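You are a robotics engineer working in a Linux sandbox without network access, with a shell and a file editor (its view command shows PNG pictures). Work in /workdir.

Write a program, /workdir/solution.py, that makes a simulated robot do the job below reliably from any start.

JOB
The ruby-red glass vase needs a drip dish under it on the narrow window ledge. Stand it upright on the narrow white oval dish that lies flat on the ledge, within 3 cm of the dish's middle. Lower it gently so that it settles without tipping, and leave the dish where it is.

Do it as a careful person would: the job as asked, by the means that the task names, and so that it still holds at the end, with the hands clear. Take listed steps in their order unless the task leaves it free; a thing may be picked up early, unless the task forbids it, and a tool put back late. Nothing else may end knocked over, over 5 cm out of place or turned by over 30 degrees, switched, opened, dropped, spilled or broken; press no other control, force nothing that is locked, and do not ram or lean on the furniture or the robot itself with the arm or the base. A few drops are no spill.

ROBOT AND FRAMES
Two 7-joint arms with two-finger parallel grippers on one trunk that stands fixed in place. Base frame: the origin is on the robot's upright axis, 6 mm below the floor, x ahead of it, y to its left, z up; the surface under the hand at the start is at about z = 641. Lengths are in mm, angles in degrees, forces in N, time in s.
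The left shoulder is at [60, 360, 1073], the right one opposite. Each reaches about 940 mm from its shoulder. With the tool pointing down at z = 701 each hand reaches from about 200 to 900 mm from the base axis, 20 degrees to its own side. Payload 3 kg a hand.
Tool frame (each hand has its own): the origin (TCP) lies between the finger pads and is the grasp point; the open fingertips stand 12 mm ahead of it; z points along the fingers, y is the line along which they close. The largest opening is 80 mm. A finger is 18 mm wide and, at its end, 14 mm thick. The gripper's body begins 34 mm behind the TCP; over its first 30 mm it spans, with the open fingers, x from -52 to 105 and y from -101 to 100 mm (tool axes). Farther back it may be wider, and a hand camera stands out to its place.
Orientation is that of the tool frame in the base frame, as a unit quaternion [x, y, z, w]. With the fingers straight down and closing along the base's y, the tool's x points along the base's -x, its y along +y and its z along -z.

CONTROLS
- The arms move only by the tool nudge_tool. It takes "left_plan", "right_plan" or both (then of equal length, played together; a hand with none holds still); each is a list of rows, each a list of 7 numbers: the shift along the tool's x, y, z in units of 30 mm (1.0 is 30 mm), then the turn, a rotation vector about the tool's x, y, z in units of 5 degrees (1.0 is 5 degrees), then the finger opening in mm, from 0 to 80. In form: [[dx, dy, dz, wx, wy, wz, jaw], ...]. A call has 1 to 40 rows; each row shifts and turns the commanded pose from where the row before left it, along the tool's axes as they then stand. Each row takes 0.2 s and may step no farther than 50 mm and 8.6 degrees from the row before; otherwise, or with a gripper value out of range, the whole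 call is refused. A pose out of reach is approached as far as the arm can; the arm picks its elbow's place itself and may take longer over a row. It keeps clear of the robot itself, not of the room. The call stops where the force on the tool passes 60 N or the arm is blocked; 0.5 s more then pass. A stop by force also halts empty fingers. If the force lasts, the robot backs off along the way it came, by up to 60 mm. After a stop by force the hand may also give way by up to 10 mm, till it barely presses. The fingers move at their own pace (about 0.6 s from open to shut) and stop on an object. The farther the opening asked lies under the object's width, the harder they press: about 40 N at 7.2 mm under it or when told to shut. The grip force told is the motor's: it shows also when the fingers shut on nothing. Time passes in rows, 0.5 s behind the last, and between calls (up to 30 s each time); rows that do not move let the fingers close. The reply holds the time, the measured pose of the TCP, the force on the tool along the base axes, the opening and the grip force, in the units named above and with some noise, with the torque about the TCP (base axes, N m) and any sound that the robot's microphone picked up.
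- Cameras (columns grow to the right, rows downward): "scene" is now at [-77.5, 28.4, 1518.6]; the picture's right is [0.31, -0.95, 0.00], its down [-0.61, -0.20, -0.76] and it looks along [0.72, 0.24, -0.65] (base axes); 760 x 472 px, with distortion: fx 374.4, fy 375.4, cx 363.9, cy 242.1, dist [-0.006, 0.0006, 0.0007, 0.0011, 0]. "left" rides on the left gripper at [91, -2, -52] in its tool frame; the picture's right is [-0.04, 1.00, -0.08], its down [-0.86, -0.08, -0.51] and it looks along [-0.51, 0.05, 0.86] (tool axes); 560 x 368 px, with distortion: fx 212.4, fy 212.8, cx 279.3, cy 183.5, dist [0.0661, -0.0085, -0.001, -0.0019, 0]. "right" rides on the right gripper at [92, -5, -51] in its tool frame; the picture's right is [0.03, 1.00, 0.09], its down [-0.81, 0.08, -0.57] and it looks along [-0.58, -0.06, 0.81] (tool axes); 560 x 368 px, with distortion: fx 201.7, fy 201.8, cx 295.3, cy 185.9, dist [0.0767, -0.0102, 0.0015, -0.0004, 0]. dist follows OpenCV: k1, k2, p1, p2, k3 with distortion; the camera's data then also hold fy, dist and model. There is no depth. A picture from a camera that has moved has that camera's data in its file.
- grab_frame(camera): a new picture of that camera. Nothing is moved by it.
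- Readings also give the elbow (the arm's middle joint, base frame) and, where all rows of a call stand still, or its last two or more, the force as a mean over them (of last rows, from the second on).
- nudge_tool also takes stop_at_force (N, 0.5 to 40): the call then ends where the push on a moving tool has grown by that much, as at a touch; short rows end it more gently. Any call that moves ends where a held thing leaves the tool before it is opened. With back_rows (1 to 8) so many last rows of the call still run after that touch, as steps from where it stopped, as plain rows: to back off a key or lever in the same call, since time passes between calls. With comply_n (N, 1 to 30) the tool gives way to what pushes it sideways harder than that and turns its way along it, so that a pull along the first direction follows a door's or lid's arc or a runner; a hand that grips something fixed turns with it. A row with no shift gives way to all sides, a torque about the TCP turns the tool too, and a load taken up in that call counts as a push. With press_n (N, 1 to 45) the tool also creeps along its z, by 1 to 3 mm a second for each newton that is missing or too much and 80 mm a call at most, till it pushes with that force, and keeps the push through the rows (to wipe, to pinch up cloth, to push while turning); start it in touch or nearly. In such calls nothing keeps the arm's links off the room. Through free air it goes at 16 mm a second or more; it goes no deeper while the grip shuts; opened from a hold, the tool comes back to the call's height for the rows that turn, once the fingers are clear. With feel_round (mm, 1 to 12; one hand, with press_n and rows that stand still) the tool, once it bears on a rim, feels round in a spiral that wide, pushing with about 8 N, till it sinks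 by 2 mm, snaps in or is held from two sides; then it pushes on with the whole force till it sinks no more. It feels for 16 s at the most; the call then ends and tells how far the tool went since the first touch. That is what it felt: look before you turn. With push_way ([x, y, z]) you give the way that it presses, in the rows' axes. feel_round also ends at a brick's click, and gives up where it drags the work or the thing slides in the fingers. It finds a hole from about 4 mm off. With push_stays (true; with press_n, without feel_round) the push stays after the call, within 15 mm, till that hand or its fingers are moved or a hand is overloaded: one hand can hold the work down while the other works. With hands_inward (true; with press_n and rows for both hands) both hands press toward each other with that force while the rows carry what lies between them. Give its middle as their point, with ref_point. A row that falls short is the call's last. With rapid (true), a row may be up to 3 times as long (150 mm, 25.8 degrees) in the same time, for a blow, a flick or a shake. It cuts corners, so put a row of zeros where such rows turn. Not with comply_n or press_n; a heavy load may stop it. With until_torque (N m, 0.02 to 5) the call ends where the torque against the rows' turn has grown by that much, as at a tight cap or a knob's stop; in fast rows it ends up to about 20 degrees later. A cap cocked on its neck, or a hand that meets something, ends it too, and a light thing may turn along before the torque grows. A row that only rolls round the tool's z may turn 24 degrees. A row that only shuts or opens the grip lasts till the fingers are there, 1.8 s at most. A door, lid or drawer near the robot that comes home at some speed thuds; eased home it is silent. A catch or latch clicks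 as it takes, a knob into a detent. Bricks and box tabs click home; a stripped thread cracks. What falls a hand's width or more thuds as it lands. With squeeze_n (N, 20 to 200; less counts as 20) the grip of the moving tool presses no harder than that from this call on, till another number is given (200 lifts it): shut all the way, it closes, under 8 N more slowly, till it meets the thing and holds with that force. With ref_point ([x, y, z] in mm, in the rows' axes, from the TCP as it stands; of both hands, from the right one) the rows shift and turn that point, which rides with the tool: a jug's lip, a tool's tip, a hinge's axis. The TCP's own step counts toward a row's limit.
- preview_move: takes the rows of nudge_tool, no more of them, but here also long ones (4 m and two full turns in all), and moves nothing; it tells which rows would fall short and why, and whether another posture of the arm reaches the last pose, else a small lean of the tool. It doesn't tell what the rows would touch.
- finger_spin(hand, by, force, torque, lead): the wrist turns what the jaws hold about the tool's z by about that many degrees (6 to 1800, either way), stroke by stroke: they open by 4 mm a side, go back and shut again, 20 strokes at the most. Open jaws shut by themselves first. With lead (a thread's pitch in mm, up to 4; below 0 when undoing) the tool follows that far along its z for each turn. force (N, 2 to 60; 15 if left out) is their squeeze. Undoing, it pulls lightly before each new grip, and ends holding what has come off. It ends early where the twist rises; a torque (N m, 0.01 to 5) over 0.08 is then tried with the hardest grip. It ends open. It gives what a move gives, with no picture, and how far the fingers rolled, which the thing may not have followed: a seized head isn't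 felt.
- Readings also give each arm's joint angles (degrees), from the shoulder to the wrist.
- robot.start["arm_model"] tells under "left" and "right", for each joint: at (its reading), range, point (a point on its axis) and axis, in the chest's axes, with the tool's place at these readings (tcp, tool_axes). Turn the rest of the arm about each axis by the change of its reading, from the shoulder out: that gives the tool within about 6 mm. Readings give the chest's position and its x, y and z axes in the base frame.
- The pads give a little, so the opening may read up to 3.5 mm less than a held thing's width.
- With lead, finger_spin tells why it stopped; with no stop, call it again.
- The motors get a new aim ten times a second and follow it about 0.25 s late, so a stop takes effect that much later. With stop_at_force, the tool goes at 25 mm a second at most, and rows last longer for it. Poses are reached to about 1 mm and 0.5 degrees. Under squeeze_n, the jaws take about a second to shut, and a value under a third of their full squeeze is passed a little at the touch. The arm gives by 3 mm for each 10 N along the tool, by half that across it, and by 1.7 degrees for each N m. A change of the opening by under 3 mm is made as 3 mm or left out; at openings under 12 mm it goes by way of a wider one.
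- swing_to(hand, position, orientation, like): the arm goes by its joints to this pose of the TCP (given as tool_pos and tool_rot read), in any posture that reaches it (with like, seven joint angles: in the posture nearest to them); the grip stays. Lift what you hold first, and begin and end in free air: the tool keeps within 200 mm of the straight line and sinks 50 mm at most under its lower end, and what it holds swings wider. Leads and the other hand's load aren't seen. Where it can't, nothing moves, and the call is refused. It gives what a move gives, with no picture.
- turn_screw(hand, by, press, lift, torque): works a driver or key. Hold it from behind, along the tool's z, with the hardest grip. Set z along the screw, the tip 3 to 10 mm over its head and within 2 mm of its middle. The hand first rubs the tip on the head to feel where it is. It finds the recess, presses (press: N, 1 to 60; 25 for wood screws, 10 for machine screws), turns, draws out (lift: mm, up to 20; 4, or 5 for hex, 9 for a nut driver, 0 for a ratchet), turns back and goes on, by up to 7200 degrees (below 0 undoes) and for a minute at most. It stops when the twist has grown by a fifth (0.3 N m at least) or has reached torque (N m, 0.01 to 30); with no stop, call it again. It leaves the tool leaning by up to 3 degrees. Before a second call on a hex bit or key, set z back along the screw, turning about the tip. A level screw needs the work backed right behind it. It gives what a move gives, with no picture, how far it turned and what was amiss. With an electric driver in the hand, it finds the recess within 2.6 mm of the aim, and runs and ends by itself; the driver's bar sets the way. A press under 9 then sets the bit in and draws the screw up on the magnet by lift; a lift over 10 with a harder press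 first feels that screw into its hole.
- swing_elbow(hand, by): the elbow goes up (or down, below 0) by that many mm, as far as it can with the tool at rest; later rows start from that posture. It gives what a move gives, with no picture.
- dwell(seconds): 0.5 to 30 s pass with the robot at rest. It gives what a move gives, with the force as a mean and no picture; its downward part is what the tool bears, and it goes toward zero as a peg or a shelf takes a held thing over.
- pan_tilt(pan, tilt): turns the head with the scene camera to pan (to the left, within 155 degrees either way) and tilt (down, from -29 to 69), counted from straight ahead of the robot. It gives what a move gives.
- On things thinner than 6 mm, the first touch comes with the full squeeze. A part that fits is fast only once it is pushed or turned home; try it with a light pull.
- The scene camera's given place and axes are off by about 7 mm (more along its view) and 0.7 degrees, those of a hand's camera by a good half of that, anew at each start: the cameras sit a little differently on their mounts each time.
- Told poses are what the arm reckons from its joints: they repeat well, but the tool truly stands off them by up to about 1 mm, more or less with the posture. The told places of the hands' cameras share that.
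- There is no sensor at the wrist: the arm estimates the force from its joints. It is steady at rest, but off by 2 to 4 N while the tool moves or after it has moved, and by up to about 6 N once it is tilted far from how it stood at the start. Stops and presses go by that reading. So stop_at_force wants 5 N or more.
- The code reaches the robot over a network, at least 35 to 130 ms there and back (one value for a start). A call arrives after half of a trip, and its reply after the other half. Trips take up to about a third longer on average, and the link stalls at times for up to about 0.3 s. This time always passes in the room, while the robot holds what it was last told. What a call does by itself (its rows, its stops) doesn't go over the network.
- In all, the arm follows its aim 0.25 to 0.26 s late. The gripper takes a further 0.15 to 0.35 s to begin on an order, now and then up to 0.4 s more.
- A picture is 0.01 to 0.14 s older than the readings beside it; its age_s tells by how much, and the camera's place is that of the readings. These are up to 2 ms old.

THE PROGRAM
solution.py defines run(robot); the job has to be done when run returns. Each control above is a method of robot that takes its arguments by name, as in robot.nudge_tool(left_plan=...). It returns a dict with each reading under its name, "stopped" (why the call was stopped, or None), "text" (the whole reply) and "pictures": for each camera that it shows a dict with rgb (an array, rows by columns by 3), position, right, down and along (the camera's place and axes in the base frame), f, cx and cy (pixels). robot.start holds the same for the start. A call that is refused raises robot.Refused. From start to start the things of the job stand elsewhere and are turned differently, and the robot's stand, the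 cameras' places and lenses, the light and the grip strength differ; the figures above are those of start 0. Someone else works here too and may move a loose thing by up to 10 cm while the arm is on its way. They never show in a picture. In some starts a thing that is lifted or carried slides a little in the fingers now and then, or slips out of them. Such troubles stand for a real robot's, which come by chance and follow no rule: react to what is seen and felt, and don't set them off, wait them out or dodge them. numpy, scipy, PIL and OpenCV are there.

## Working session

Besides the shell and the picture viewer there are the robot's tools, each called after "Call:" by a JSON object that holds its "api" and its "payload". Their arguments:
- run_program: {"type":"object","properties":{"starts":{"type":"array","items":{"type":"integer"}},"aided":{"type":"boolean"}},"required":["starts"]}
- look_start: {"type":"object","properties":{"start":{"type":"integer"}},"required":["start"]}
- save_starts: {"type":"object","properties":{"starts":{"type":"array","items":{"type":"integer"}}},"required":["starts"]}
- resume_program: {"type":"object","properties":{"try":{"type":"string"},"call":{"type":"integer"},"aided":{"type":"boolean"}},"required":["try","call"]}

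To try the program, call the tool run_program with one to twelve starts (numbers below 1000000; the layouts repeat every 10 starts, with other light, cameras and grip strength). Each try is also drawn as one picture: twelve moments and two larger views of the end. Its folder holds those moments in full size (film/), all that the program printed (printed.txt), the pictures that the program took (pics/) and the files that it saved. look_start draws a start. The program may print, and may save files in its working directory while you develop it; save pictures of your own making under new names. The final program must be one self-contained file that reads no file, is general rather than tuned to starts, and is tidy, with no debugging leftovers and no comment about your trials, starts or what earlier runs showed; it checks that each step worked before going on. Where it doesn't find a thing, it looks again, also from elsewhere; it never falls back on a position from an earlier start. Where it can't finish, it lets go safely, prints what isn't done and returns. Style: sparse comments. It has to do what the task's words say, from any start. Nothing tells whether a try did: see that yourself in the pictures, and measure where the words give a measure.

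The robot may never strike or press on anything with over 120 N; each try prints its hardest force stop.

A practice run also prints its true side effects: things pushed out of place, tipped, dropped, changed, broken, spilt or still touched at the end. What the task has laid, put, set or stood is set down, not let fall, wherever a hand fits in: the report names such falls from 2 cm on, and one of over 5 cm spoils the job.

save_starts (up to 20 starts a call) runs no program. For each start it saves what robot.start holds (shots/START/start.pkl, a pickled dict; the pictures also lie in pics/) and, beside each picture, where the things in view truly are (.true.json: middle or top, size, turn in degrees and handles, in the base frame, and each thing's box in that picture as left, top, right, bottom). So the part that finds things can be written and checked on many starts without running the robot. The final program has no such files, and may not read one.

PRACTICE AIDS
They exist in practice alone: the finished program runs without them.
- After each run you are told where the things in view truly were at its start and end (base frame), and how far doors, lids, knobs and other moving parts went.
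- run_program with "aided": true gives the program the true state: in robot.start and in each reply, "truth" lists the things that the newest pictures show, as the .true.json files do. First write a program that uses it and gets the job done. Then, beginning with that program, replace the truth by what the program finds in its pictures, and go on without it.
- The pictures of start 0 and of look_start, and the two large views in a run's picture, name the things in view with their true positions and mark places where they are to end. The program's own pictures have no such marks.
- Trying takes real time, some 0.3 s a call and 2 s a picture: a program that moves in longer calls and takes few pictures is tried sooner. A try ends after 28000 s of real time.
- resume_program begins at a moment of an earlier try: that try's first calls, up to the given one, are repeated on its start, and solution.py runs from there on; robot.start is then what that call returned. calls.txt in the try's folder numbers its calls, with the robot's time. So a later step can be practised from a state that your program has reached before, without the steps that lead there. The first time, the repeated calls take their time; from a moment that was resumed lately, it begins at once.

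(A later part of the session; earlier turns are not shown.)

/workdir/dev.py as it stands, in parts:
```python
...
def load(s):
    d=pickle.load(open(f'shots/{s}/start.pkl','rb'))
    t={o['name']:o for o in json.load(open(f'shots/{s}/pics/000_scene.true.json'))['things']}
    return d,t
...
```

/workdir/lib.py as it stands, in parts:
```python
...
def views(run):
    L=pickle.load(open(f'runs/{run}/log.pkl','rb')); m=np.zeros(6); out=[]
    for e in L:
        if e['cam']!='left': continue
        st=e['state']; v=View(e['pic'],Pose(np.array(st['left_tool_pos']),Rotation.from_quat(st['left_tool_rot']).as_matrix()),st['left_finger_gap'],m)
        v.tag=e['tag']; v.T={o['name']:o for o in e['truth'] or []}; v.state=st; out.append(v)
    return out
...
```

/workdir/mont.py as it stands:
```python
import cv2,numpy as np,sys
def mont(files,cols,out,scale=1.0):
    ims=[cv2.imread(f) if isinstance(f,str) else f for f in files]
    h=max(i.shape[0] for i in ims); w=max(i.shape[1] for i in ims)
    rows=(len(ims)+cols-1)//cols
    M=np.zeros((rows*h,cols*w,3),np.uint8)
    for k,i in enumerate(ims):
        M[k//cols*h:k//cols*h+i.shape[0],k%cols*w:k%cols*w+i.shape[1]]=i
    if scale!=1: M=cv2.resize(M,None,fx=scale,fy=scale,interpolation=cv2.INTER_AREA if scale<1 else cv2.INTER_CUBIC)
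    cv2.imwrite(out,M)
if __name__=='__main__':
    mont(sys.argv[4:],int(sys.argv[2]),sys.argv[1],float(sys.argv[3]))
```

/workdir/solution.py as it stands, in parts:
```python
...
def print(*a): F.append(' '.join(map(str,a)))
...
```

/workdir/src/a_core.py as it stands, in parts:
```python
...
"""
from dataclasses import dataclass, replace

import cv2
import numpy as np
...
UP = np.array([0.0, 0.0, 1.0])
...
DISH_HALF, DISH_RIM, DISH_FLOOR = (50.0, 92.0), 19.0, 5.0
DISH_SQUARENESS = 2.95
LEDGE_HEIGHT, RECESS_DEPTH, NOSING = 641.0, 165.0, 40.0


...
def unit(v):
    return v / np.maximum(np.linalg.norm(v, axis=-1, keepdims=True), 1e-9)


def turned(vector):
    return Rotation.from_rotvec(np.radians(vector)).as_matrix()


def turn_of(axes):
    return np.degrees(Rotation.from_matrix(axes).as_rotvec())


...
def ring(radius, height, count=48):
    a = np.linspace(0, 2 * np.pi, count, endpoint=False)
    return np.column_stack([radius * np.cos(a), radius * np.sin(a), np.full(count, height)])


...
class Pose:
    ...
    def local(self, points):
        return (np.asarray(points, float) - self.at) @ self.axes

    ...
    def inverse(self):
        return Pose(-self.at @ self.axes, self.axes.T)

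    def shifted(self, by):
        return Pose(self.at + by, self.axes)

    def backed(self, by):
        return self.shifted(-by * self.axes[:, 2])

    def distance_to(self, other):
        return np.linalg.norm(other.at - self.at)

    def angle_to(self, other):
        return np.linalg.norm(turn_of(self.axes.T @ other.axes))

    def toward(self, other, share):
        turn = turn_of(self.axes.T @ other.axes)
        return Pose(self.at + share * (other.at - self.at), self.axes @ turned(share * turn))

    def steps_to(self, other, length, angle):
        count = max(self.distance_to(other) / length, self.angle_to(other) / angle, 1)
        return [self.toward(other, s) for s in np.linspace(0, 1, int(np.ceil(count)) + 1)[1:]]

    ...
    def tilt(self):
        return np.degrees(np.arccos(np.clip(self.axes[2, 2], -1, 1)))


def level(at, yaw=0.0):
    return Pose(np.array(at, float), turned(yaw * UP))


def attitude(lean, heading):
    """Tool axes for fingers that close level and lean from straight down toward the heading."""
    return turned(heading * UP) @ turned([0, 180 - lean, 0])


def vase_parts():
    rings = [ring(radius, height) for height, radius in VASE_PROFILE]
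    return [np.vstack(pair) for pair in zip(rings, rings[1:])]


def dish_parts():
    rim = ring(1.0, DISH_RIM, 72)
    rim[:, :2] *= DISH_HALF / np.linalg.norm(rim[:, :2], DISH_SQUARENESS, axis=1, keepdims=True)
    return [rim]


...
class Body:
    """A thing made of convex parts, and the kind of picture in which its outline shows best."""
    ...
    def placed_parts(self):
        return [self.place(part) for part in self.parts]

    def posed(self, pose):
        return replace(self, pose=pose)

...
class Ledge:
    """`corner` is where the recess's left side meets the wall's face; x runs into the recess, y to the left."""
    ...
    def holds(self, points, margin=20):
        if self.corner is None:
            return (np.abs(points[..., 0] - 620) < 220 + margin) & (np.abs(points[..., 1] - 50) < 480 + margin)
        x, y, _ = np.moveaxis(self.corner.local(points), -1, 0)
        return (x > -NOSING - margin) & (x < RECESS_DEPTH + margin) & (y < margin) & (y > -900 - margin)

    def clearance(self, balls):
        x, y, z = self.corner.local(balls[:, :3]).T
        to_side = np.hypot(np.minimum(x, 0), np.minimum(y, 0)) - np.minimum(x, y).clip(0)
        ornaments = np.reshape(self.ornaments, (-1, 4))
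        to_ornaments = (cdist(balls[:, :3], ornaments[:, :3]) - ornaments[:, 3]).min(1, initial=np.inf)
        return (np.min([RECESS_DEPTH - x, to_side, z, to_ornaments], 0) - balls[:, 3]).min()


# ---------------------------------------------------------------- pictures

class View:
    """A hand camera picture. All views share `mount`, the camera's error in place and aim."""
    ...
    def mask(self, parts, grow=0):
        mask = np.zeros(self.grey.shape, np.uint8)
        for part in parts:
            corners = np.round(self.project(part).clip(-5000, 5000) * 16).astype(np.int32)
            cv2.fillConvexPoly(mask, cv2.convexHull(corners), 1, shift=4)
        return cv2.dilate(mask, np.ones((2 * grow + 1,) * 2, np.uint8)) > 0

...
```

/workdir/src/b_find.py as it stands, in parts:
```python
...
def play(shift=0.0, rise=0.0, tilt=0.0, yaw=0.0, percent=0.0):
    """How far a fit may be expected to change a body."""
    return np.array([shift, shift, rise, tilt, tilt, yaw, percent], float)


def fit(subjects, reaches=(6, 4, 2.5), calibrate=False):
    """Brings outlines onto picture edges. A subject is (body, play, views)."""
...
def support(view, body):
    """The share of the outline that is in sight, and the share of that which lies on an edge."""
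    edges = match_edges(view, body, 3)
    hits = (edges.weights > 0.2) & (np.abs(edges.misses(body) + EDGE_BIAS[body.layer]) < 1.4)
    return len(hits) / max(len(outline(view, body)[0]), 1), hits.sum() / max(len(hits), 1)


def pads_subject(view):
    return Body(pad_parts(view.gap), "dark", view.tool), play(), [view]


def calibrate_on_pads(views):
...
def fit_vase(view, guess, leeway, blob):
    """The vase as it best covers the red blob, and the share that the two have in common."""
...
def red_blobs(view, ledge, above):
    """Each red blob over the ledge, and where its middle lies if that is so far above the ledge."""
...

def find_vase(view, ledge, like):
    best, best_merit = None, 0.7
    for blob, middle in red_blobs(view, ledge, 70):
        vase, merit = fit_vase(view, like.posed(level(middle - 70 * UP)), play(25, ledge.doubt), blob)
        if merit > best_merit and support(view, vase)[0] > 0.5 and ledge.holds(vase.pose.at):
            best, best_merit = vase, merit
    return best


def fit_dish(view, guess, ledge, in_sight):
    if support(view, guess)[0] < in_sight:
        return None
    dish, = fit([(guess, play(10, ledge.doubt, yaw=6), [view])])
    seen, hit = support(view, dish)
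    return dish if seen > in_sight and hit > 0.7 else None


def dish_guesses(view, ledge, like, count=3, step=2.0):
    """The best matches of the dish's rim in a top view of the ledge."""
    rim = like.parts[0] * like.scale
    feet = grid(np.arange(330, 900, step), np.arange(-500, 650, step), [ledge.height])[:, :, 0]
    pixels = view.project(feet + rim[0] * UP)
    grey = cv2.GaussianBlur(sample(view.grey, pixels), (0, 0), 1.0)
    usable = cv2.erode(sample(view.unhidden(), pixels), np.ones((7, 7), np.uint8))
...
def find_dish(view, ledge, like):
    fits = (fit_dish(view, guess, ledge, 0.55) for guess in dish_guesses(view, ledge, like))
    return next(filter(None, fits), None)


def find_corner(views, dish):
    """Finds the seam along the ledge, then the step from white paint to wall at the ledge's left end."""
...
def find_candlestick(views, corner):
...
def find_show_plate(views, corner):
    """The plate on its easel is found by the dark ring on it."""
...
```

```bash
cd /workdir && python3 - <<'E'
s=open('src/b_find.py').read()
a=s.index("def find_vase"); b=s.index("def fit_dish")
s=s[:a]+'''def find_vase(view, ledge, like):
    """Tries the vase standing first, then leaning, then lying."""
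    best, best_hit = None, 0.6
    for tilt, above, count in ((0, 70, 1), (15, 75, 6), (90, 38, 12)):
        for (blob, middle), turn in product(red_blobs(view, ledge, above), ring(tilt, 0, count)):
            vase, overlap = fit_vase(view, like.posed(Pose(middle, turned(turn)).backed(70)), play(25), blob)
            if overlap > 0.5:
                vase, overlap = fit_vase(view, vase, play(10, 5 + ledge.doubt, 8, tilt / 8), blob)
            seen, hit = support(view, vase)
            if overlap > 0.7 and seen > 0.5 and hit > best_hit and ledge.holds(vase.pose.at):
                best, best_hit = vase, hit
        if best_hit > 0.72:
            break
    return best


def refit_vase(view, guess, leeway):
    labels = np.unique(view.blobs[view.mask(guess.placed_parts())])
    vase, overlap = fit_vase(view, guess, leeway, np.isin(view.blobs, labels[labels > 0]))
    return vase if overlap > 0.7 else None


'''+s[b:]
open('src/b_find.py','w').write(s)
s=open('src/a_core.py').read()
s=s.replace("from dataclasses import dataclass, replace\n","from dataclasses import dataclass, replace\nfrom itertools import product\n")
open('src/a_core.py','w').write(s)
E
cat > src/c_plan.py <<'E'


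# ---------------------------------------------------------------- room for the arm

def balls(xs, ys, zs, radius):
    return [(x, y, z, radius) for x, y, z in product(xs, ys, zs)]


HAND = np.array(balls([0], [-47, 47], [3, -12], 11) + balls([0], [-55, 55], [-26], 14)
                + balls([-10, 10], np.linspace(-93, 93, 15), [-42, -58, -75, -92], 9)
                + balls([-42], [-25, 0, 25], [-54, -72], 11)
                + balls([0], [-88], [-110], 14)
                + balls([55, 88], [0], [-56], 27)
                + balls([0], [0], range(-115, -270, -25), 48), float)


def grip(lean, heading=0.0):
    """The tool's pose in the vase's frame, with the pads on the neck."""
    return Pose(GRIP_HEIGHT * UP, attitude(lean, heading)).backed(3)


class Arm:
    """Foresees the left arm's posture."""

    def __init__(self, start):
        model = start["arm_model"]["left"]
        chest = Pose(np.array(start["chest position"]), np.array(start["chest axes"]).T)
        self.rest, self.limits = np.array(model["at"]), np.array(model["range"]).T
        self.points, self.axes = chest.place(model["point"]), np.array(model["axis"]) @ chest.axes.T
        self.tool = chest @ Pose(np.array(model["tcp"]), np.array(model["tool_axes"]).T)

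    def posture(self, angles):
        carried, points, axes = Pose(np.zeros(3), np.eye(3)), [], []
        for point, axis, turn in zip(self.points, self.axes, turned(self.axes * (angles - self.rest)[:, None])):
            points.append(carried.place(point))
            axes.append(carried.axes @ axis)
            carried = carried @ Pose(point - turn @ point, turn)
        return np.array(points), np.array(axes), carried @ self.tool

    def reach(self, angles, goal):
        for _ in range(60):
            points, axes, tool = self.posture(angles)
            miss = np.append((goal.at - tool.at) / 300, np.radians(turn_of(goal.axes @ tool.axes.T)))
            if np.linalg.norm(miss) < 0.003:
                return angles
            rates = np.vstack([np.cross(axes, tool.at - points).T / 300, axes.T])
            step = miss * min(1, 0.12 / np.linalg.norm(miss))
            change = rates.T @ np.linalg.solve(rates @ rates.T + 1e-4 * np.eye(6), step)
            angles = np.clip(angles + np.degrees(change), *self.limits)
        return None

    def balls(self, angles):
        points, axes, tool = self.posture(angles)
        wrist, to_elbow = points[5], unit(points[3] - points[5])
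        links = [(*wrist + up * to_elbow - out * axes[5], radius) for up, out, radius
                 in ((0, 0, 55), (0, 75, 52), (70, 65, 50), (140, 40, 55), (220, 0, 62), (390, 0, 80))]
        return np.vstack([np.column_stack([tool.place(HAND[:, :3]), HAND[:, 3]]), links])
E
cat > src/d_job.py <<'E'


# ---------------------------------------------------------------- the job

SURVEY = ((390, 230, -15), (390, 60, 15), (390, -120, -5), (390, -270, 0),
          (330, 330, 5), (330, 130, -20), (420, -40, 25), (330, -200, 20))  # x, y, heading
TRAVEL_HEIGHT = 315
STANDOFFS = (175, 110, 55, 0)
LOW_CARRY, HIGH_CARRY = 16, 30


class Setback(Exception):
    pass


class Track:
    """A thing as last seen, and all the places where it stood, each with the views that showed it there."""

    def __init__(self, body):
        self.body, self.places = body, []

    def note(self, view, body, within):
        self.body = body
        if body.pose.tilt > 0:
            return
        for place in self.places:
            if place[0].pose.distance_to(body.pose) < within:
                place[1].append(view)
                return
        self.places.append([body, [view]])


class Job:
    def __init__(self, robot):
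        self.robot, self.reading, self.arm = robot, robot.start, Arm(robot.start)
        self.mount, self.ledge, self.survey_views = np.zeros(6), Ledge(LEDGE_HEIGHT, doubt=8), []
        self.vase = Track(Body(vase_parts(), "ruby", None))
        self.dish = Track(Body(dish_parts(), "grey", None))
        self.jaw = 80
        self.hold = None  # the vase in the tool's frame, while it is held
        self.lean = self.taken_from = None

    # Moving

    def tool(self, hand="left"):
        return Pose(np.array(self.reading[f"{hand}_tool_pos"], float),
                    Rotation.from_quat(self.reading[f"{hand}_tool_rot"]).as_matrix())

    def grips_neck(self):
        return 48 < self.reading["left_finger_gap"] / self.vase.body.scale < 62

    def push(self, goal, step=30.0, turn=6.0, hand="left", **options):
        """Goes straight toward the goal; tells why it was stopped, if it was."""
        poses = [self.tool(hand)] + self.tool(hand).steps_to(goal, step, turn)
        changes = [before.inverse() @ after for before, after in zip(poses, poses[1:])]
        rows = [np.r_[change.at / 30, turn_of(change.axes) / 5, self.jaw].tolist() for change in changes]
        for first in range(0, len(rows), 40):
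            self.reading = self.robot.nudge_tool(**{f"{hand}_plan": rows[first:first + 40]}, **options)
            stopped = self.reading["stopped"]
            if self.hold and ("left the tool" in str(stopped) or not self.grips_neck()):
                self.hold = None
                raise Setback("the vase slipped out of the fingers")
            if stopped:
                return stopped
        return None

    def move(self, goal, hand="left", **options):
        stopped = self.push(goal, hand=hand, **options)
        if stopped or self.tool(hand).distance_to(goal) > 10 or self.tool(hand).angle_to(goal) > 4:
            raise Setback(stopped or f"the {hand} hand fell short")

    def set_jaw(self, opening):
        self.jaw = opening
        self.reading = self.robot.nudge_tool(left_plan=[[0, 0, 0, 0, 0, 0, opening]] * 2)

    def raised(self, pose):
        return pose.shifted(max(self.ledge.height + TRAVEL_HEIGHT - pose.at[2], 0) * UP)

    def travel(self, goal):
        for pose in (self.raised(self.tool()), self.raised(goal), goal):
            if self.tool().distance_to(pose) > 5 or self.tool().angle_to(pose) > 2:
                self.move(pose)

    # Planning

    def room_at(self, poses):
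        angles, room = np.array(self.reading["left_joint angles"]), 28.0
        for pose in poses:
            angles = self.arm.reach(angles, pose)
            if angles is None:
                return -np.inf
            room = min(room, self.ledge.clearance(self.arm.balls(angles)))
        return room

    def best_grip(self, stand, lean):
        """The roomiest tool pose at a vase that is posed like `stand`, and its merit."""
        axis = stand.axes[:, 2]
        frame = Pose(stand.at, turned(stand.tilt * unit(np.cross(UP, axis))) @ self.ledge.corner.axes)
        easy = self.ledge.corner @ grip(8)
        best, best_merit = None, -np.inf
        for tool in sorted((frame @ grip(lean, heading) for heading in range(-180, 180, 9)), key=easy.angle_to):
            effort = 0.12 * easy.angle_to(tool)
            if easy.angle_to(tool) > 100 or 28 - effort < best_merit:
                break
            merit = self.room_at([tool.backed(by) for by in STANDOFFS]) - effort
            if merit > best_merit:
                best, best_merit = tool, merit
        return best, best_merit

    def seat(self):
        return level(self.dish.body.place(DISH_FLOOR * UP))

    def plan(self):
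        """Chooses one lean of the hand that suits both the taking and the setting down."""
        best, best_merit = None, -np.inf
        for lean in (8, 14, 20, 27, 35, 48):
            tool, taking = self.best_grip(self.vase.body.pose, lean)
            setting = self.best_grip(self.seat(), lean)[1]
            merit = min(taking, setting) + 0.3 * max(taking, setting) - 0.2 * lean
            if min(taking, setting) > -8 and merit > best_merit:
                best, best_merit, self.lean = tool, merit, lean
        if best is None:
            raise Setback("there is no room for the hand")
        return best

    # Looking

    def look(self):
        picture = self.robot.grab_frame(camera="left")["pictures"]["left"]
        return View(picture, self.tool(), self.reading["left_finger_gap"], self.mount)

    def look_from(self, x, y, heading):
        self.travel(Pose(np.array([x, y, self.ledge.height + TRAVEL_HEIGHT]), attitude(3, heading)))
        return self.look()

    def on_dish(self, foot):
        dish = self.dish.body.pose
        return dish is not None and np.all(np.abs(dish.local(foot)[:2]) < DISH_HALF)

    def see_vase(self, view):
        vase = find_vase(view, self.ledge, self.vase.body)
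        if vase and vase.pose.tilt < 2.5 + self.ledge.doubt / 2:
            foot = np.append(vase.pose.at[:2], self.ledge.height + DISH_FLOOR * self.on_dish(vase.pose.at))
            vase = refit_vase(view, vase.posed(level(foot)), play(10, self.ledge.doubt))
        if vase:
            self.vase.note(view, vase, 4 + 2 * self.ledge.doubt)
        return vase is not None

    def see_dish(self, view):
        known = self.dish.body
        dish = (known.pose and fit_dish(view, known, self.ledge, 0.35)) or find_dish(view, self.ledge, known)
        if dish:
            self.dish.note(view, dish, 6 + 2 * self.ledge.doubt)
        return dish is not None

    def search(self, see, name):
        if not any(see(self.look_from(*spot)) for spot in SURVEY):
            raise Setback(f"the {name} is nowhere to be seen")

    def adjust(self):
        """Fits the camera's mount, the ledge's height and the things' places to all views at once."""
        places = [(track, place) for track in (self.dish, self.vase) for place in track.places if len(place[1]) > 1
                  and (track is self.dish or not self.on_dish(place[0].pose.at))]
        subjects = [(body, play(10, 10, yaw=5 * (track is self.dish), percent=1), views[:10])
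                    for track, (body, views) in places]
        bodies = fit(subjects + [pads_subject(view) for view in self.survey_views[:3]], (7, 4, 2.5), calibrate=True)
        for (track, place), body in zip(places, bodies):
            place[0] = body
            if self.ledge.doubt or track.body.pose.distance_to(body.pose) < 6 and track.body.pose.tilt == 0:
                track.body = body
        self.ledge.height, self.ledge.doubt = bodies[0].pose.at[2], 0.0

    def survey(self):
        views = self.survey_views = [self.look_from(*spot) for spot in SURVEY[:3]]
        calibrate_on_pads(views)
        for number, spot in enumerate(SURVEY):
            if number >= 3:
                views.append(self.look_from(*spot))
            self.see_dish(views[number])
            self.see_vase(views[number])
            if number >= 3 and all(any(len(seen) > 1 for _, seen in t.places) for t in (self.vase, self.dish)):
                self.adjust()
                corner = self.ledge.corner = find_corner(views, self.dish.body)
                if corner:
                    self.ledge.ornaments = find_candlestick(views, corner) + find_show_plate(views, corner)
                    return
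        raise Setback("the vase, the dish and the ledge were not all found")

    def inspect_dish(self):
        tool = self.best_grip(self.seat().shifted(70 * UP), 8)[0]
        if tool and self.room_at([tool]) > 8:
            self.travel(tool.backed(100))
            self.see_dish(self.look())
            self.move(tool, step=15)
        if not self.see_dish(self.look()):
            self.search(self.see_dish, "dish")
        self.adjust()
        self.move(self.tool().backed(100))

    def check_hold(self):
        view = self.look()
        vase = refit_vase(view, self.vase.body.posed(view.tool @ self.hold), play(3, 3, 3))
        if vase is None:
            raise Setback("the vase doesn't show between the fingers")
        self.hold = view.tool.inverse() @ vase.pose
        return view

    # Steps

    def approach(self):
        tool, planned = self.plan(), self.vase.body.pose
        self.travel(tool.backed(STANDOFFS[0]))
        for standoff in STANDOFFS[1:] + (0,):
            if not self.see_vase(self.look()):
                raise Setback("the vase is out of sight")
            if standoff == 0:
                self.adjust()
            vase = self.vase.body.pose
            shift = vase.place(GRIP_HEIGHT * UP) - planned.place(GRIP_HEIGHT * UP)
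            if np.linalg.norm(shift) > 8 or vase.distance_to(planned) > 12:
                raise Setback("the vase has been moved")
            self.move(tool.shifted(shift).backed(standoff), step=10, stop_at_force=10)

    def grasp(self):
        self.set_jaw(0)
        if not self.grips_neck():
            raise Setback("the fingers missed the vase's neck")
        self.taken_from = self.tool()
        self.hold = self.tool().inverse() @ self.vase.body.pose
        self.check_hold()

    def carrying(self, foot, like):
        """The tool pose, headed like the given one, that has the held vase upright with its foot there."""
        vase = like @ self.hold
        righted = turned(vase.tilt * unit(np.cross(vase.axes[:, 2], UP))) @ vase.axes
        return Pose(foot, righted) @ self.hold.inverse()

    def carry_to(self, spot, above, like):
        goal = self.carrying(np.append(spot[:2], self.ledge.height + above), like)
        self.move(goal, step=10, turn=3, stop_at_force=12)

    def carry(self):
        start, seat = (self.tool() @ self.hold).at, self.seat().at
        setting = self.best_grip(self.seat(), self.lean)[0]
        beside = seat + 145 * unit((start - seat) * (1, 1, 0))
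        far = np.linalg.norm(start - seat) > 160 and self.vase.body.pose.tilt == 0
        self.move(self.tool().shifted((LOW_CARRY if far else HIGH_CARRY) * UP), step=4)
        self.check_hold()
        if far:
            halts = [self.carrying(beside + LOW_CARRY * UP, setting.toward(self.tool(), s)) for s in (0, 0.4, 0.7, 1)]
            halt = max(halts, key=lambda h: self.room_at(self.tool().steps_to(h, 30, 8) + h.steps_to(setting, 30, 8)))
            self.carry_to(beside, LOW_CARRY, halt)
            self.carry_to(beside, HIGH_CARRY, halt)
        for _ in range(6):
            before = self.seat()
            self.watch_dish(self.check_hold())
            if self.seat().distance_to(before) > 5:
                setting = self.best_grip(self.seat(), self.lean)[0]
            goal = self.carrying(self.seat().at + (HIGH_CARRY - DISH_FLOOR) * UP, setting)
            if self.room_at([goal]) < -2:
                raise Setback("there is no room for the hand at the dish")
            if self.tool().distance_to(goal) < 4:
                return
            self.carry_to((self.tool() @ self.hold).at, HIGH_CARRY, self.tool())
            self.carry_to(self.seat().at, HIGH_CARRY, setting)
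        raise Setback("the vase doesn't come to rest over the dish")

    def watch_dish(self, view):
        """The held vase hides much of the dish, so the known place stands unless the view belies it."""
        known = self.dish.body
        if self.see_dish(view):
            if self.dish.body.pose.distance_to(known.pose) < 6:
                self.dish.body = known
        elif support(view, known)[0] > 0.35:
            raise Setback("the dish has been moved")

    def lower(self, above):
        """Lowers the vase till it bears; tells how high its foot then is."""
        goal = self.carrying(self.seat().at + above * UP, self.tool())
        return self.push(goal, step=1.5 if above > 0 else 0.8, stop_at_force=6)

    def set_down(self):
        self.carry_to(self.seat().at, HIGH_CARRY - 3, self.tool())
        if not self.lower(7):
            self.check_hold()
            if not self.lower(-9):
                raise Setback("the vase found nothing to stand on")
        self.check_hold()
        vase = self.tool() @ self.hold
        if vase.distance_to(self.seat()) > 8 or vase.tilt > 5:
            raise Setback("the vase touched before it was in the dish")
        self.hold = None

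    def put_back(self):
        self.carry_to((self.tool() @ self.hold).at, HIGH_CARRY, self.tool())
        self.push(self.taken_from.shifted(HIGH_CARRY * UP), step=10, turn=3, stop_at_force=12)
        self.push(self.tool().shifted(-(HIGH_CARRY + 10) * UP), step=1.0, stop_at_force=6)
        self.hold = None

    def withdraw(self):
        self.set_jaw(80)
        rise = self.ledge.height + GRIP_HEIGHT + STANDOFFS[1] - self.tool().at[2]
        if rise > 5:
            self.push(self.tool().backed(rise), step=10, stop_at_force=15)

    def stands_on_dish(self):
        view = self.look()
        if not self.see_vase(view):
            self.search(self.see_vase, "vase")
        self.see_dish(view)
        vase = self.vase.body.pose
        return vase.tilt == 0 and vase.distance_to(self.seat()) < 20

    def attempt(self):
        if self.ledge.corner is None:
            self.survey()
            self.inspect_dish()
        else:
            if self.hold:
                self.put_back()
            self.withdraw()
            self.stands_on_dish()
        self.approach()
        self.grasp()
        self.carry()
        self.set_down()
        self.withdraw()
        if not self.stands_on_dish():
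            raise Setback("the vase doesn't stand upright in the dish's middle")


def run(robot):
    job = Job(robot)
    right = job.raised(job.tool("right")).shifted(50 * UP)
    job.push(right.shifted([-20, 0, 0]), hand="right")
    job.push(Pose(np.array([350, -600, right.at[2]]), right.axes), hand="right")
    for _ in range(8):
        try:
            job.attempt()
            print("Done: the vase stands upright, %.0f mm from the dish's middle." % job.vase.body.pose.distance_to(job.seat()))
            break
        except (Setback, robot.Refused) as setback:
            print("Setback:", setback)
    job.look_from(*SURVEY[1])
E
python3 - <<'E'
s=open('/workdir/src/a_core.py').read()
s=s.replace("DISH_SQUARENESS = 2.95\n","DISH_SQUARENESS = 2.95\nGRIP_HEIGHT = 115.0\n")
open('/workdir/src/a_core.py','w').write(s)
E
cat > debug_tail.py <<'E'


import pickle as _pk, sys as _sys, traceback as _tb
class _Spy:
    def __init__(s, r): s.r=r; s.start=r.start; s.Refused=r.Refused; s.log=[]; s.lines=[]; s.last=r.start; s.job=None
    def where(s):
        f=_sys._getframe(2); n=[]
        while f:
            if isinstance(f.f_locals.get('self'),Job): s.job=f.f_locals['self']; n.append(f.f_code.co_name)
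            f=f.f_back
        return '/'.join(x for x in n[::-1] if x not in('attempt','push','move','look'))
    def state(s):
        j=s.job
        if not j: return
        f=lambda p:None if p is None else (np.round(p.at,1).tolist(),round(float(p.tilt),1))
        t=f'      est vase {f(j.vase.body.pose)} dish {f(j.dish.body.pose)} held {f(j.hold and j.tool()@j.hold)} lean {j.lean} z {j.ledge.height:.1f}'
        if t!=getattr(s,'prev',None): s.lines.append(t); s.prev=t
    def nudge_tool(s, **k):
        w=s.where(); s.state(); r=s.last=s.r.nudge_tool(**k)
        s.lines.append(f"{r['t']} {w} {r['left_tool_pos']} F{r['left_wrist_force']} gap {r['left_finger_gap']} {r['left_gripper_force']} q{np.round(r['left_joint angles']).astype(int).tolist()} {r['stopped']}")
        return r
    def grab_frame(s, camera):
        w=s.where(); s.state(); r=s.r.grab_frame(camera=camera)
        s.log.append(dict(tag=w,cam=camera,pic=r['pictures'][camera],truth=r.get('truth'),state={k:v for k,v in s.last.items() if k not in('pictures','truth')}))
        s.lines.append(f'  #{len(s.log)-1} look {w} '+str([(o['name'][:4],o['centre'],o['tilt'],o['foot_top_z'][0]) for o in r.get('truth') or [] if o['name'] in('ruby vase','sandwich dish')]))
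        return r
    def __getattr__(s,n): return getattr(s.r,n)
_run=run
def run(robot):
    spy=_Spy(robot)
    try: _run(spy)
    except Exception: print(_tb.format_exc()[-900:])
    finally:
        spy.state(); j=spy.job
        _pk.dump(spy.log,open('log.pkl','wb')); open('log.txt','w').write('\n'.join(spy.lines)+'\n'); _pk.dump(robot.start,open('start.pkl','wb'))
        c=j.ledge.corner
        _pk.dump(dict(mount=j.mount,z=j.ledge.height,corner=c and (c.at,c.axes),orn=j.ledge.ornaments),open('job.pkl','wb'))
E
cat > build.sh <<'E'
cd /workdir; cat src/*.py > solution.py; [ "$1" = final ] || cat debug_tail.py $2 >> solution.py; python3 -c "import solution"; wc -l solution.py
E
bash build.sh
cat > t7.py <<'E'
from lib import *
class R: pass
for s in range(20,30):
    t=time.time(); r=f'004_start{s}'; VS=views(r); rb=R(); rb.start=pickle.load(open(f'runs/{r}/start.pkl','rb'))
    j=Job(rb); j.mount=VS[0].mount; it=iter(VS); j.look_from=lambda *a:next(it); j.reading=VS[2].state
    j.survey(); t1=time.time(); a,d=bodies(VS[1])
    tool=j.plan(); t2=time.time()
    hd=lambda p:round(np.degrees(np.arctan2(*(j.ledge.corner.axes.T@p.axes[:,1])[:2]*(-1,1))))
    p2,m2=j.best_grip(j.seat(),j.lean)
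    print(s,j.vase.body.pose.at-a.pose.at,j.dish.body.pose.at-d.pose.at,len(j.ledge.ornaments),'lean',j.lean,hd(tool),round(j.room_at([tool.backed(100),tool])),hd(p2),round(j.room_at([p2.backed(100),p2])),round(t1-t,1),round(t2-t1,1))
E
python3 t7.py
```

```text
936 solution.pyTraceback (most recent call last):
  File "/workdir/t7.py", line 6, in <module>
    j.survey(); t1=time.time(); a,d=bodies(VS[1])
    ~~~~~~~~^^
  File "/tmp/S.py", line 742, in survey
    raise Setback("the vase, the dish and the ledge were not all found")
S.Setback: the vase, the dish and the ledge were not all found
```

```bash
cd /workdir && python3 - <<'E'
s=open('/workdir/src/a_core.py').read()
s=s.replace("""        return np.degrees(np.arccos(np.clip(self.axes[2, 2], -1, 1)))
""","""        return np.degrees(np.arccos(np.clip(self.axes[2, 2], -1, 1)))

    @property
    def upright(self):
        return self.tilt < 0.01
""")
open('/workdir/src/a_core.py','w').write(s)
s=open('/workdir/src/d_job.py').read()
s=s.replace("if body.pose.tilt > 0:","if not body.pose.upright:").replace(".tilt == 0",".upright")
open('/workdir/src/d_job.py','w').write(s)
E
python3 t7.py
```

```text
20 [ 0.47 -0.59 -1.71] [ 0.99 -1.21 -1.91] 117 lean 8 0 28 0 28 2.8 0.4
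21 [ 0.62 -1.78  0.33] [ 0.36 -2.43  0.14] 117 lean 8 0 28 0 28 3.4 0.5
22 [ 0.93  0.66 -2.93] [ 0.54  1.29 -2.95] 117 lean 8 0 28 0 28 2.8 0.7
23 [-0.39  0.43 -0.19] [-1.23 -0.94 -0.35] 117 lean 8 0 28 0 28 2.8 0.6
24 [ 0.32 -0.18 -1.46] [ 0.35 -0.71 -1.72] 117 lean 14 0 27 0 28 3.5 0.3
25 [-0.3   0.39 -1.45] [-0.68 -1.13 -1.63] 117 lean 20 -9 18 54 22 3.4 1.5
26 [ 0.46  1.26 -1.66] [ 0.95  0.05 -1.81] 117 lean 8 0 28 0 28 2.7 0.6
27 [ 0.42  0.18 -1.44] [ 0.28 -0.58 -1.64] 100 lean 8 0 28 0 26 2.7 0.5
28 [ 0.05 -0.3  -1.83] [-0.74 -1.65 -1.74] 117 lean 8 0 28 0 28 2.7 0.3
29 [-0.46 -0.88 -2.58] [ 0.09 -0.82 -2.89] 117 lean 27 -18 19 0 28 5.1 1.1
```

```bash
cd /workdir && bash build.sh
```

```text
940 solution.py
```

Call:
{"api": "run_program", "payload": {"starts": [30,31,32,33,34,35,36,37,38,39], "aided": true}}

```text
start 30: the program ran to its end; ended at 111 s after 74 calls; force stops 1, the hardest at 60 N; side effects: none; picture: runs/005_start30/film.png
truly, at the start (base frame, mm): ruby vase middle [606.0, -26.0, 708.0], turned 140.0 degrees; sandwich dish middle [583.0, 180.0, 651.0], turned -142.0 degrees; carved candlestick middle [533.0, -341.0, 754.0], turned -177.0 degrees; show plate middle [644.0, -327.0, 732.0], turned -97.0 degrees; plate easel middle [626.0, -325.0, 701.0], turned -97.0 degrees; sugar tab of the shopping reminder middle [485.0, 537.0, 1256.0], turned to 0.0 degrees (shut 0.0, open 150.0); soda tab of the shopping reminder middle [485.0, 537.0, 1292.0], turned to 0.0 degrees (shut 0.0, open 150.0); soap tab of the shopping reminder middle [480.0, 503.0, 1329.0], turned to 150.0 degrees (shut 0.0, open 150.0)
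truly, at the end (base frame, mm): ruby vase middle [584.0, 180.0, 713.0], turned 137.0 degrees; sandwich dish middle [583.0, 180.0, 651.0], turned -142.0 degrees; cut glass vase middle [609.0, -638.0, 720.0], turned -127.0 degrees; hydrangea posy middle [626.0, -802.0, 754.0], turned -177.0 degrees; carved candlestick middle [533.0, -341.0, 754.0], turned -177.0 degrees; ramekin middle [562.0, -701.0, 662.0], turned -92.0 degrees; nectarine middle [285.0, -839.0, 651.0], turned 11.0 degrees
truly, parts that move: sugar tab of the shopping reminder turns from 0 (shut) to 150 (open) degrees: 0 at the start, 0 to 0 on the way, 0 at the end; soda tab of the shopping reminder turns from 0 (shut) to 150 (open) degrees: 0 at the start, 0 to 0 on the way, 0 at the end; soap tab of the shopping reminder turns from 0 (shut) to 150 (open) degrees: 150 at the start, 150 to 150 on the way, 150 at the end; radiator bleed knob turns from 0 (shut) to 90 (open) degrees: -0 at the start, -0 to -0 on the way, -0 at the end
Setback: the vase has been moved
Setback: the vase slipped out of the fingers
Done: the vase stands upright, 0 mm from the dish's middle.

start 31: the program ran to its end; ended at 101 s after 60 calls; force stops 0; side effects: none; picture: runs/005_start31/film.png
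truly, at the start (base frame, mm): ruby vase middle [579.0, -192.0, 706.0], turned 79.0 degrees; sandwich dish middle [667.0, 245.0, 649.0], turned -171.0 degrees; carved candlestick middle [545.0, -361.0, 762.0], turned -178.0 degrees; show plate middle [658.0, -340.0, 731.0], turned -103.0 degrees; plate easel middle [640.0, -336.0, 699.0], turned -103.0 degrees; posy vase middle [650.0, -514.0, 684.0], turned 129.0 degrees; radiator bleed knob middle [490.0, 152.0, 482.0], turned to -0.0 degrees (shut 0.0, open 90.0)
truly, at the end (base frame, mm): ruby vase middle [666.0, 245.0, 711.0], turned 113.0 degrees; sandwich dish middle [667.0, 245.0, 649.0], turned -171.0 degrees; hydrangea posy middle [597.0, -811.0, 753.0], turned 177.0 degrees; carved candlestick middle [545.0, -361.0, 762.0], turned -178.0 degrees; cut glass vase middle [618.0, -653.0, 718.0], turned -159.0 degrees; ramekin middle [547.0, -711.0, 660.0], turned -141.0 degrees; nectarine middle [253.0, -824.0, 630.0], turned 5.0 degrees
truly, parts that move: radiator bleed knob turns from 0 (shut) to 90 (open) degrees: -0 at the start, -0 to -0 on the way, -0 at the end
Setback: the vase has been moved
Done: the vase stands upright, 1 mm from the dish's middle.

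start 32: the program ran to its end; ended at 86 s after 59 calls; force stops 0; side effects: none; picture: runs/005_start32/film.png
truly, at the start (base frame, mm): ruby vase middle [627.0, 34.0, 701.0], turned 128.0 degrees; sandwich dish middle [621.0, 300.0, 644.0], turned 175.0 degrees; yeast tab of the shopping reminder middle [505.0, 575.0, 1102.0], turned to 0.0 degrees (shut 0.0, open 150.0); carved candlestick middle [577.0, -301.0, 750.0], turned -176.0 degrees; show plate middle [687.0, -285.0, 725.0], turned -96.0 degrees; milk tab of the shopping reminder middle [496.0, 710.0, 1102.0], turned to 0.0 degrees (shut 0.0, open 150.0); plate easel middle [669.0, -283.0, 694.0], turned -96.0 degrees
truly, at the end (base frame, mm): ruby vase middle [620.0, 299.0, 706.0], turned 125.0 degrees; sandwich dish middle [621.0, 300.0, 644.0], turned 175.0 degrees; hydrangea posy middle [681.0, -760.0, 747.0], turned -176.0 degrees; nectarine middle [341.0, -810.0, 631.0], turned 12.0 degrees; nectarine middle [272.0, -815.0, 631.0], turned 59.0 degrees; nectarine middle [347.0, -890.0, 676.0], turned -161.0 degrees; ramekin middle [609.0, -648.0, 654.0], turned -86.0 degrees; nectarine middle [277.0, -895.0, 676.0], turned 153.0 degrees
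truly, parts that move: yeast tab of the shopping reminder turns from 0 (shut) to 150 (open) degrees: 0 at the start, 0 to 0 on the way, 0 at the end; milk tab of the shopping reminder turns from 0 (shut) to 150 (open) degrees: 0 at the start, 0 to 0 on the way, 0 at the end; radiator bleed knob turns from 0 (shut) to 90 (open) degrees: -0 at the start, -0 to -0 on the way, -0 at the end
Setback: the vase has been moved
Done: the vase stands upright, 1 mm from the dish's middle.

start 33: the program ran to its end; ended at 74 s after 48 calls; force stops 0; side effects: none; picture: runs/005_start33/film.png
truly, at the start (base frame, mm): ruby vase middle [549.0, 15.0, 707.0], turned -180.0 degrees; sandwich dish middle [564.0, 212.0, 649.0], turned -20.0 degrees; sugar tab of the shopping reminder middle [515.0, 522.0, 1254.0], turned to 0.0 degrees (shut 0.0, open 150.0); carved candlestick middle [488.0, -357.0, 768.0], turned 178.0 degrees; soda tab of the shopping reminder middle [515.0, 522.0, 1291.0], turned to 0.0 degrees (shut 0.0, open 150.0); show plate middle [599.0, -353.0, 731.0], turned -102.0 degrees; soap tab of the shopping reminder middle [507.0, 489.0, 1327.0], turned to 150.0 degrees (shut 0.0, open 150.0); plate easel middle [581.0, -349.0, 700.0], turned -102.0 degrees; salt tab of the shopping reminder middle [515.0, 522.0, 1364.0], turned to 0.0 degrees (shut 0.0, open 150.0)
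truly, at the end (base frame, mm): ruby vase middle [564.0, 212.0, 712.0], turned -179.0 degrees; sandwich dish middle [564.0, 212.0, 649.0], turned -20.0 degrees; hydrangea posy middle [540.0, -824.0, 753.0], turned 178.0 degrees; cut glass vase middle [546.0, -654.0, 719.0], turned 138.0 degrees; carved candlestick middle [488.0, -357.0, 768.0], turned 178.0 degrees; ramekin middle [481.0, -705.0, 660.0], turned -92.0 degrees; posy vase middle [594.0, -524.0, 685.0], turned -153.0 degrees
truly, parts that move: sugar tab of the shopping reminder turns from 0 (shut) to 150 (open) degrees: 0 at the start, 0 to 0 on the way, 0 at the end; soda tab of the shopping reminder turns from 0 (shut) to 150 (open) degrees: 0 at the start, 0 to 0 on the way, 0 at the end; soap tab of the shopping reminder turns from 0 (shut) to 150 (open) degrees: 150 at the start, 150 to 150 on the way, 150 at the end; salt tab of the shopping reminder turns from 0 (shut) to 150 (open) degrees: 0 at the start, 0 to 0 on the way, 0 at the end; radiator bleed knob turns from 0 (shut) to 90 (open) degrees: -0 at the start, -0 to -0 on the way, -0 at the end
Done: the vase stands upright, 0 mm from the dish's middle.

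start 34: the program ran to its end; ended at 75 s after 49 calls; force stops 0; side effects: none; picture: runs/005_start34/film.png
truly, at the start (base frame, mm): ruby vase middle [704.0, -51.0, 700.0], turned -165.0 degrees; sandwich dish middle [655.0, 208.0, 642.0], turned 38.0 degrees; hydrangea posy middle [749.0, -757.0, 746.0], turned -173.0 degrees; nectarine middle [411.0, -825.0, 623.0], turned 15.0 degrees; cut glass vase middle [728.0, -585.0, 712.0], turned -174.0 degrees; nectarine middle [420.0, -902.0, 667.0], turned -158.0 degrees; ramekin middle [709.0, -663.0, 653.0], turned -85.0 degrees; nectarine middle [452.0, -879.0, 623.0], turned -32.0 degrees; yeast tab of the shopping reminder middle [517.0, 570.0, 1101.0], turned to 0.0 degrees (shut 0.0, open 150.0); flower vase middle [756.0, -760.0, 685.0], turned -173.0 degrees; nectarine middle [424.0, -942.0, 623.0], turned -79.0 degrees; fruit dish middle [384.0, -887.0, 598.0], turned -173.0 degrees; posy vase middle [765.0, -471.0, 678.0], turned -176.0 degrees; carved candlestick middle [627.0, -284.0, 745.0], turned 175.0 degrees
truly, at the end (base frame, mm): ruby vase middle [655.0, 208.0, 705.0], turned -165.0 degrees; sandwich dish middle [655.0, 208.0, 642.0], turned 38.0 degrees; nectarine middle [344.0, -832.0, 623.0], turned 62.0 degrees; nectarine middle [411.0, -825.0, 623.0], turned 15.0 degrees
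truly, parts that move: yeast tab of the shopping reminder turns from 0 (shut) to 150 (open) degrees: 0 at the start, 0 to 0 on the way, 0 at the end; radiator bleed knob turns from 0 (shut) to 90 (open) degrees: -0 at the start, -0 to -0 on the way, -0 at the end
Done: the vase stands upright, 0 mm from the dish's middle.

start 35: the program ran to its end; ended at 95 s after 48 calls; force stops 0; side effects: none; picture: runs/005_start35/film.png
truly, at the start (base frame, mm): ruby vase middle [643.0, -125.0, 702.0], turned 125.0 degrees; sandwich dish middle [591.0, 326.0, 645.0], turned -36.0 degrees; carved candlestick middle [528.0, -252.0, 764.0], turned 178.0 degrees; show plate middle [642.0, -303.0, 726.0], turned -99.0 degrees; plate easel middle [624.0, -300.0, 695.0], turned -99.0 degrees; soda tab of the shopping reminder middle [511.0, 567.0, 1286.0], turned to 0.0 degrees (shut 0.0, open 150.0); soap tab of the shopping reminder middle [505.0, 533.0, 1323.0], turned to 150.0 degrees (shut 0.0, open 150.0); posy vase middle [666.0, -479.0, 680.0], turned -128.0 degrees; salt tab of the shopping reminder middle [511.0, 567.0, 1359.0], turned to 0.0 degrees (shut 0.0, open 150.0)
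truly, at the end (base frame, mm): ruby vase middle [592.0, 325.0, 707.0], turned 173.0 degrees; sandwich dish middle [591.0, 325.0, 645.0], turned -36.0 degrees; hydrangea posy middle [608.0, -777.0, 748.0], turned -179.0 degrees; carved candlestick middle [528.0, -252.0, 764.0], turned 178.0 degrees; cut glass vase middle [596.0, -606.0, 714.0], turned 162.0 degrees; ramekin middle [543.0, -661.0, 656.0], turned -89.0 degrees; nectarine middle [265.0, -806.0, 639.0], turned 9.0 degrees; nectarine middle [266.0, -883.0, 682.0], turned -164.0 degrees
truly, parts that move: soda tab of the shopping reminder turns from 0 (shut) to 150 (open) degrees: 0 at the start, 0 to 0 on the way, 0 at the end; soap tab of the shopping reminder turns from 0 (shut) to 150 (open) degrees: 150 at the start, 150 to 150 on the way, 150 at the end; salt tab of the shopping reminder turns from 0 (shut) to 150 (open) degrees: 0 at the start, 0 to 0 on the way, 0 at the end; radiator bleed knob turns from 0 (shut) to 90 (open) degrees: -0 at the start, -0 to -0 on the way, -0 at the end
Done: the vase stands upright, 1 mm from the dish's middle.

start 36: the program ran to its end; ended at 76 s after 49 calls; force stops 0; side effects: none; picture: runs/005_start36/film.png
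truly, at the start (base frame, mm): ruby vase middle [558.0, 55.0, 703.0], turned 70.0 degrees; sandwich dish middle [518.0, 286.0, 645.0], turned 12.0 degrees; carved candlestick middle [537.0, -258.0, 746.0], turned -174.0 degrees; show plate middle [646.0, -237.0, 727.0], turned -94.0 degrees; plate easel middle [628.0, -236.0, 696.0], turned -94.0 degrees; radiator bleed knob middle [403.0, 222.0, 478.0], turned to -0.0 degrees (shut 0.0, open 90.0)
truly, at the end (base frame, mm): ruby vase middle [519.0, 285.0, 708.0], turned 71.0 degrees; sandwich dish middle [518.0, 286.0, 645.0], turned 12.0 degrees; hydrangea posy middle [660.0, -712.0, 749.0], turned -174.0 degrees; nectarine middle [323.0, -772.0, 641.0], turned 14.0 degrees; carved candlestick middle [537.0, -258.0, 746.0], turned -174.0 degrees; nectarine middle [332.0, -855.0, 687.0], turned -158.0 degrees; nectarine middle [251.0, -780.0, 641.0], turned 61.0 degrees; nectarine middle [260.0, -863.0, 687.0], turned 155.0 degrees; cut glass vase middle [650.0, -541.0, 715.0], turned 138.0 degrees; nectarine middle [367.0, -830.0, 641.0], turned -32.0 degrees; ramekin middle [602.0, -630.0, 656.0], turned -48.0 degrees; nectarine middle [294.0, -838.0, 641.0], turned 108.0 degrees
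truly, parts that move: radiator bleed knob turns from 0 (shut) to 90 (open) degrees: -0 at the start, -0 to -0 on the way, -0 at the end
Done: the vase stands upright, 1 mm from the dish's middle.

start 37: the program ran to its end; ended at 74 s after 48 calls; force stops 0; side effects: none; picture: runs/005_start37/film.png
truly, at the start (base frame, mm): ruby vase middle [595.0, -172.0, 710.0], turned -62.0 degrees; sandwich dish middle [646.0, 149.0, 653.0], turned 90.0 degrees; carved candlestick middle [537.0, -453.0, 763.0], turned 175.0 degrees; show plate middle [649.0, -455.0, 734.0], turned -105.0 degrees; plate easel middle [631.0, -450.0, 703.0], turned -105.0 degrees; tea tab of the shopping reminder middle [611.0, 423.0, 1184.0], turned to 0.0 degrees (shut 0.0, open 150.0); syrup tab of the shopping reminder middle [611.0, 423.0, 1221.0], turned to 0.0 degrees (shut 0.0, open 150.0); sugar tab of the shopping reminder middle [611.0, 423.0, 1258.0], turned to 0.0 degrees (shut 0.0, open 150.0); posy vase middle [651.0, -633.0, 688.0], turned 163.0 degrees; soda tab of the shopping reminder middle [611.0, 423.0, 1294.0], turned to 0.0 degrees (shut 0.0, open 150.0); soap tab of the shopping reminder middle [602.0, 391.0, 1330.0], turned to 150.0 degrees (shut 0.0, open 150.0)
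truly, at the end (base frame, mm): ruby vase middle [645.0, 149.0, 715.0], turned -43.0 degrees; sandwich dish middle [646.0, 149.0, 653.0], turned 90.0 degrees; carved candlestick middle [537.0, -453.0, 763.0], turned 175.0 degrees; cut glass vase middle [585.0, -751.0, 722.0], turned -163.0 degrees; show plate middle [649.0, -455.0, 734.0], turned -105.0 degrees; hydrangea posy middle [564.0, -923.0, 756.0], turned 175.0 degrees; posy vase middle [651.0, -633.0, 688.0], turned 163.0 degrees
truly, parts that move: tea tab of the shopping reminder turns from 0 (shut) to 150 (open) degrees: 0 at the start, 0 to 0 on the way, 0 at the end; syrup tab of the shopping reminder turns from 0 (shut) to 150 (open) degrees: 0 at the start, 0 to 0 on the way, 0 at the end; sugar tab of the shopping reminder turns from 0 (shut) to 150 (open) degrees: 0 at the start, 0 to 0 on the way, 0 at the end; soda tab of the shopping reminder turns from 0 (shut) to 150 (open) degrees: 0 at the start, 0 to 0 on the way, 0 at the end; soap tab of the shopping reminder turns from 0 (shut) to 150 (open) degrees: 150 at the start, 150 to 150 on the way, 150 at the end; radiator bleed knob turns from 0 (shut) to 90 (open) degrees: -0 at the start, -0 to -0 on the way, -0 at the end
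Done: the vase stands upright, 1 mm from the dish's middle.

start 38: the program ran to its end; ended at 92 s after 60 calls; force stops 0; side effects: none; picture: runs/005_start38/film.png
truly, at the start (base frame, mm): ruby vase middle [553.0, -141.0, 712.0], turned -137.0 degrees; sandwich dish middle [629.0, 151.0, 654.0], turned -42.0 degrees; carved candlestick middle [518.0, -409.0, 759.0], turned 175.0 degrees; show plate middle [630.0, -410.0, 736.0], turned -105.0 degrees; plate easel middle [612.0, -405.0, 704.0], turned -105.0 degrees; sugar tab of the shopping reminder middle [589.0, 468.0, 1259.0], turned to 0.0 degrees (shut 0.0, open 150.0); radiator bleed knob middle [484.0, 88.0, 487.0], turned to -0.0 degrees (shut 0.0, open 90.0)
truly, at the end (base frame, mm): ruby vase middle [629.0, 149.0, 717.0], turned -138.0 degrees; sandwich dish middle [629.0, 150.0, 654.0], turned -42.0 degrees; carved candlestick middle [518.0, -409.0, 759.0], turned 175.0 degrees; hydrangea posy middle [547.0, -878.0, 758.0], turned 175.0 degrees; cut glass vase middle [574.0, -723.0, 724.0], turned 123.0 degrees
truly, parts that move: sugar tab of the shopping reminder turns from 0 (shut) to 150 (open) degrees: 0 at the start, 0 to 0 on the way, 0 at the end; radiator bleed knob turns from 0 (shut) to 90 (open) degrees: -0 at the start, -0 to -0 on the way, -0 at the end; soda tab of the shopping reminder turns from 0 (shut) to 150 (open) degrees: 0 at the start, 0 to 0 on the way, 0 at the end; soap tab of the shopping reminder turns from 0 (shut) to 150 (open) degrees: 150 at the start, 150 to 150 on the way, 150 at the end
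Setback: the vase has been moved
Done: the vase stands upright, 1 mm from the dish's middle.

start 39: the program ran to its end; ended at 85 s after 58 calls; force stops 0; side effects: none; picture: runs/005_start39/film.png
truly, at the start (base frame, mm): ruby vase middle [637.0, -243.0, 702.0], turned 160.0 degrees; sandwich dish middle [592.0, -30.0, 645.0], turned -25.0 degrees; carved candlestick middle [519.0, -368.0, 749.0], turned 150.0 degrees; show plate middle [627.0, -402.0, 726.0], turned -100.0 degrees; plate easel middle [609.0, -398.0, 695.0], turned -100.0 degrees; posy vase middle [641.0, -578.0, 680.0], turned -134.0 degrees
truly, at the end (base frame, mm): ruby vase middle [592.0, -31.0, 707.0], turned 160.0 degrees; sandwich dish middle [592.0, -30.0, 645.0], turned -25.0 degrees; carved candlestick middle [519.0, -368.0, 749.0], turned 150.0 degrees; cut glass vase middle [593.0, -710.0, 714.0], turned 173.0 degrees; hydrangea posy middle [595.0, -868.0, 748.0], turned -148.0 degrees; posy vase middle [641.0, -578.0, 680.0], turned -134.0 degrees; ramekin middle [533.0, -779.0, 655.0], turned -125.0 degrees; show plate middle [627.0, -402.0, 726.0], turned -100.0 degrees
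truly, parts that move: radiator bleed knob turns from 0 (shut) to 90 (open) degrees: -0 at the start, -0 to -0 on the way, -0 at the end
Setback: the vase has been moved
Done: the vase stands upright, 1 mm from the dish's middle.
```

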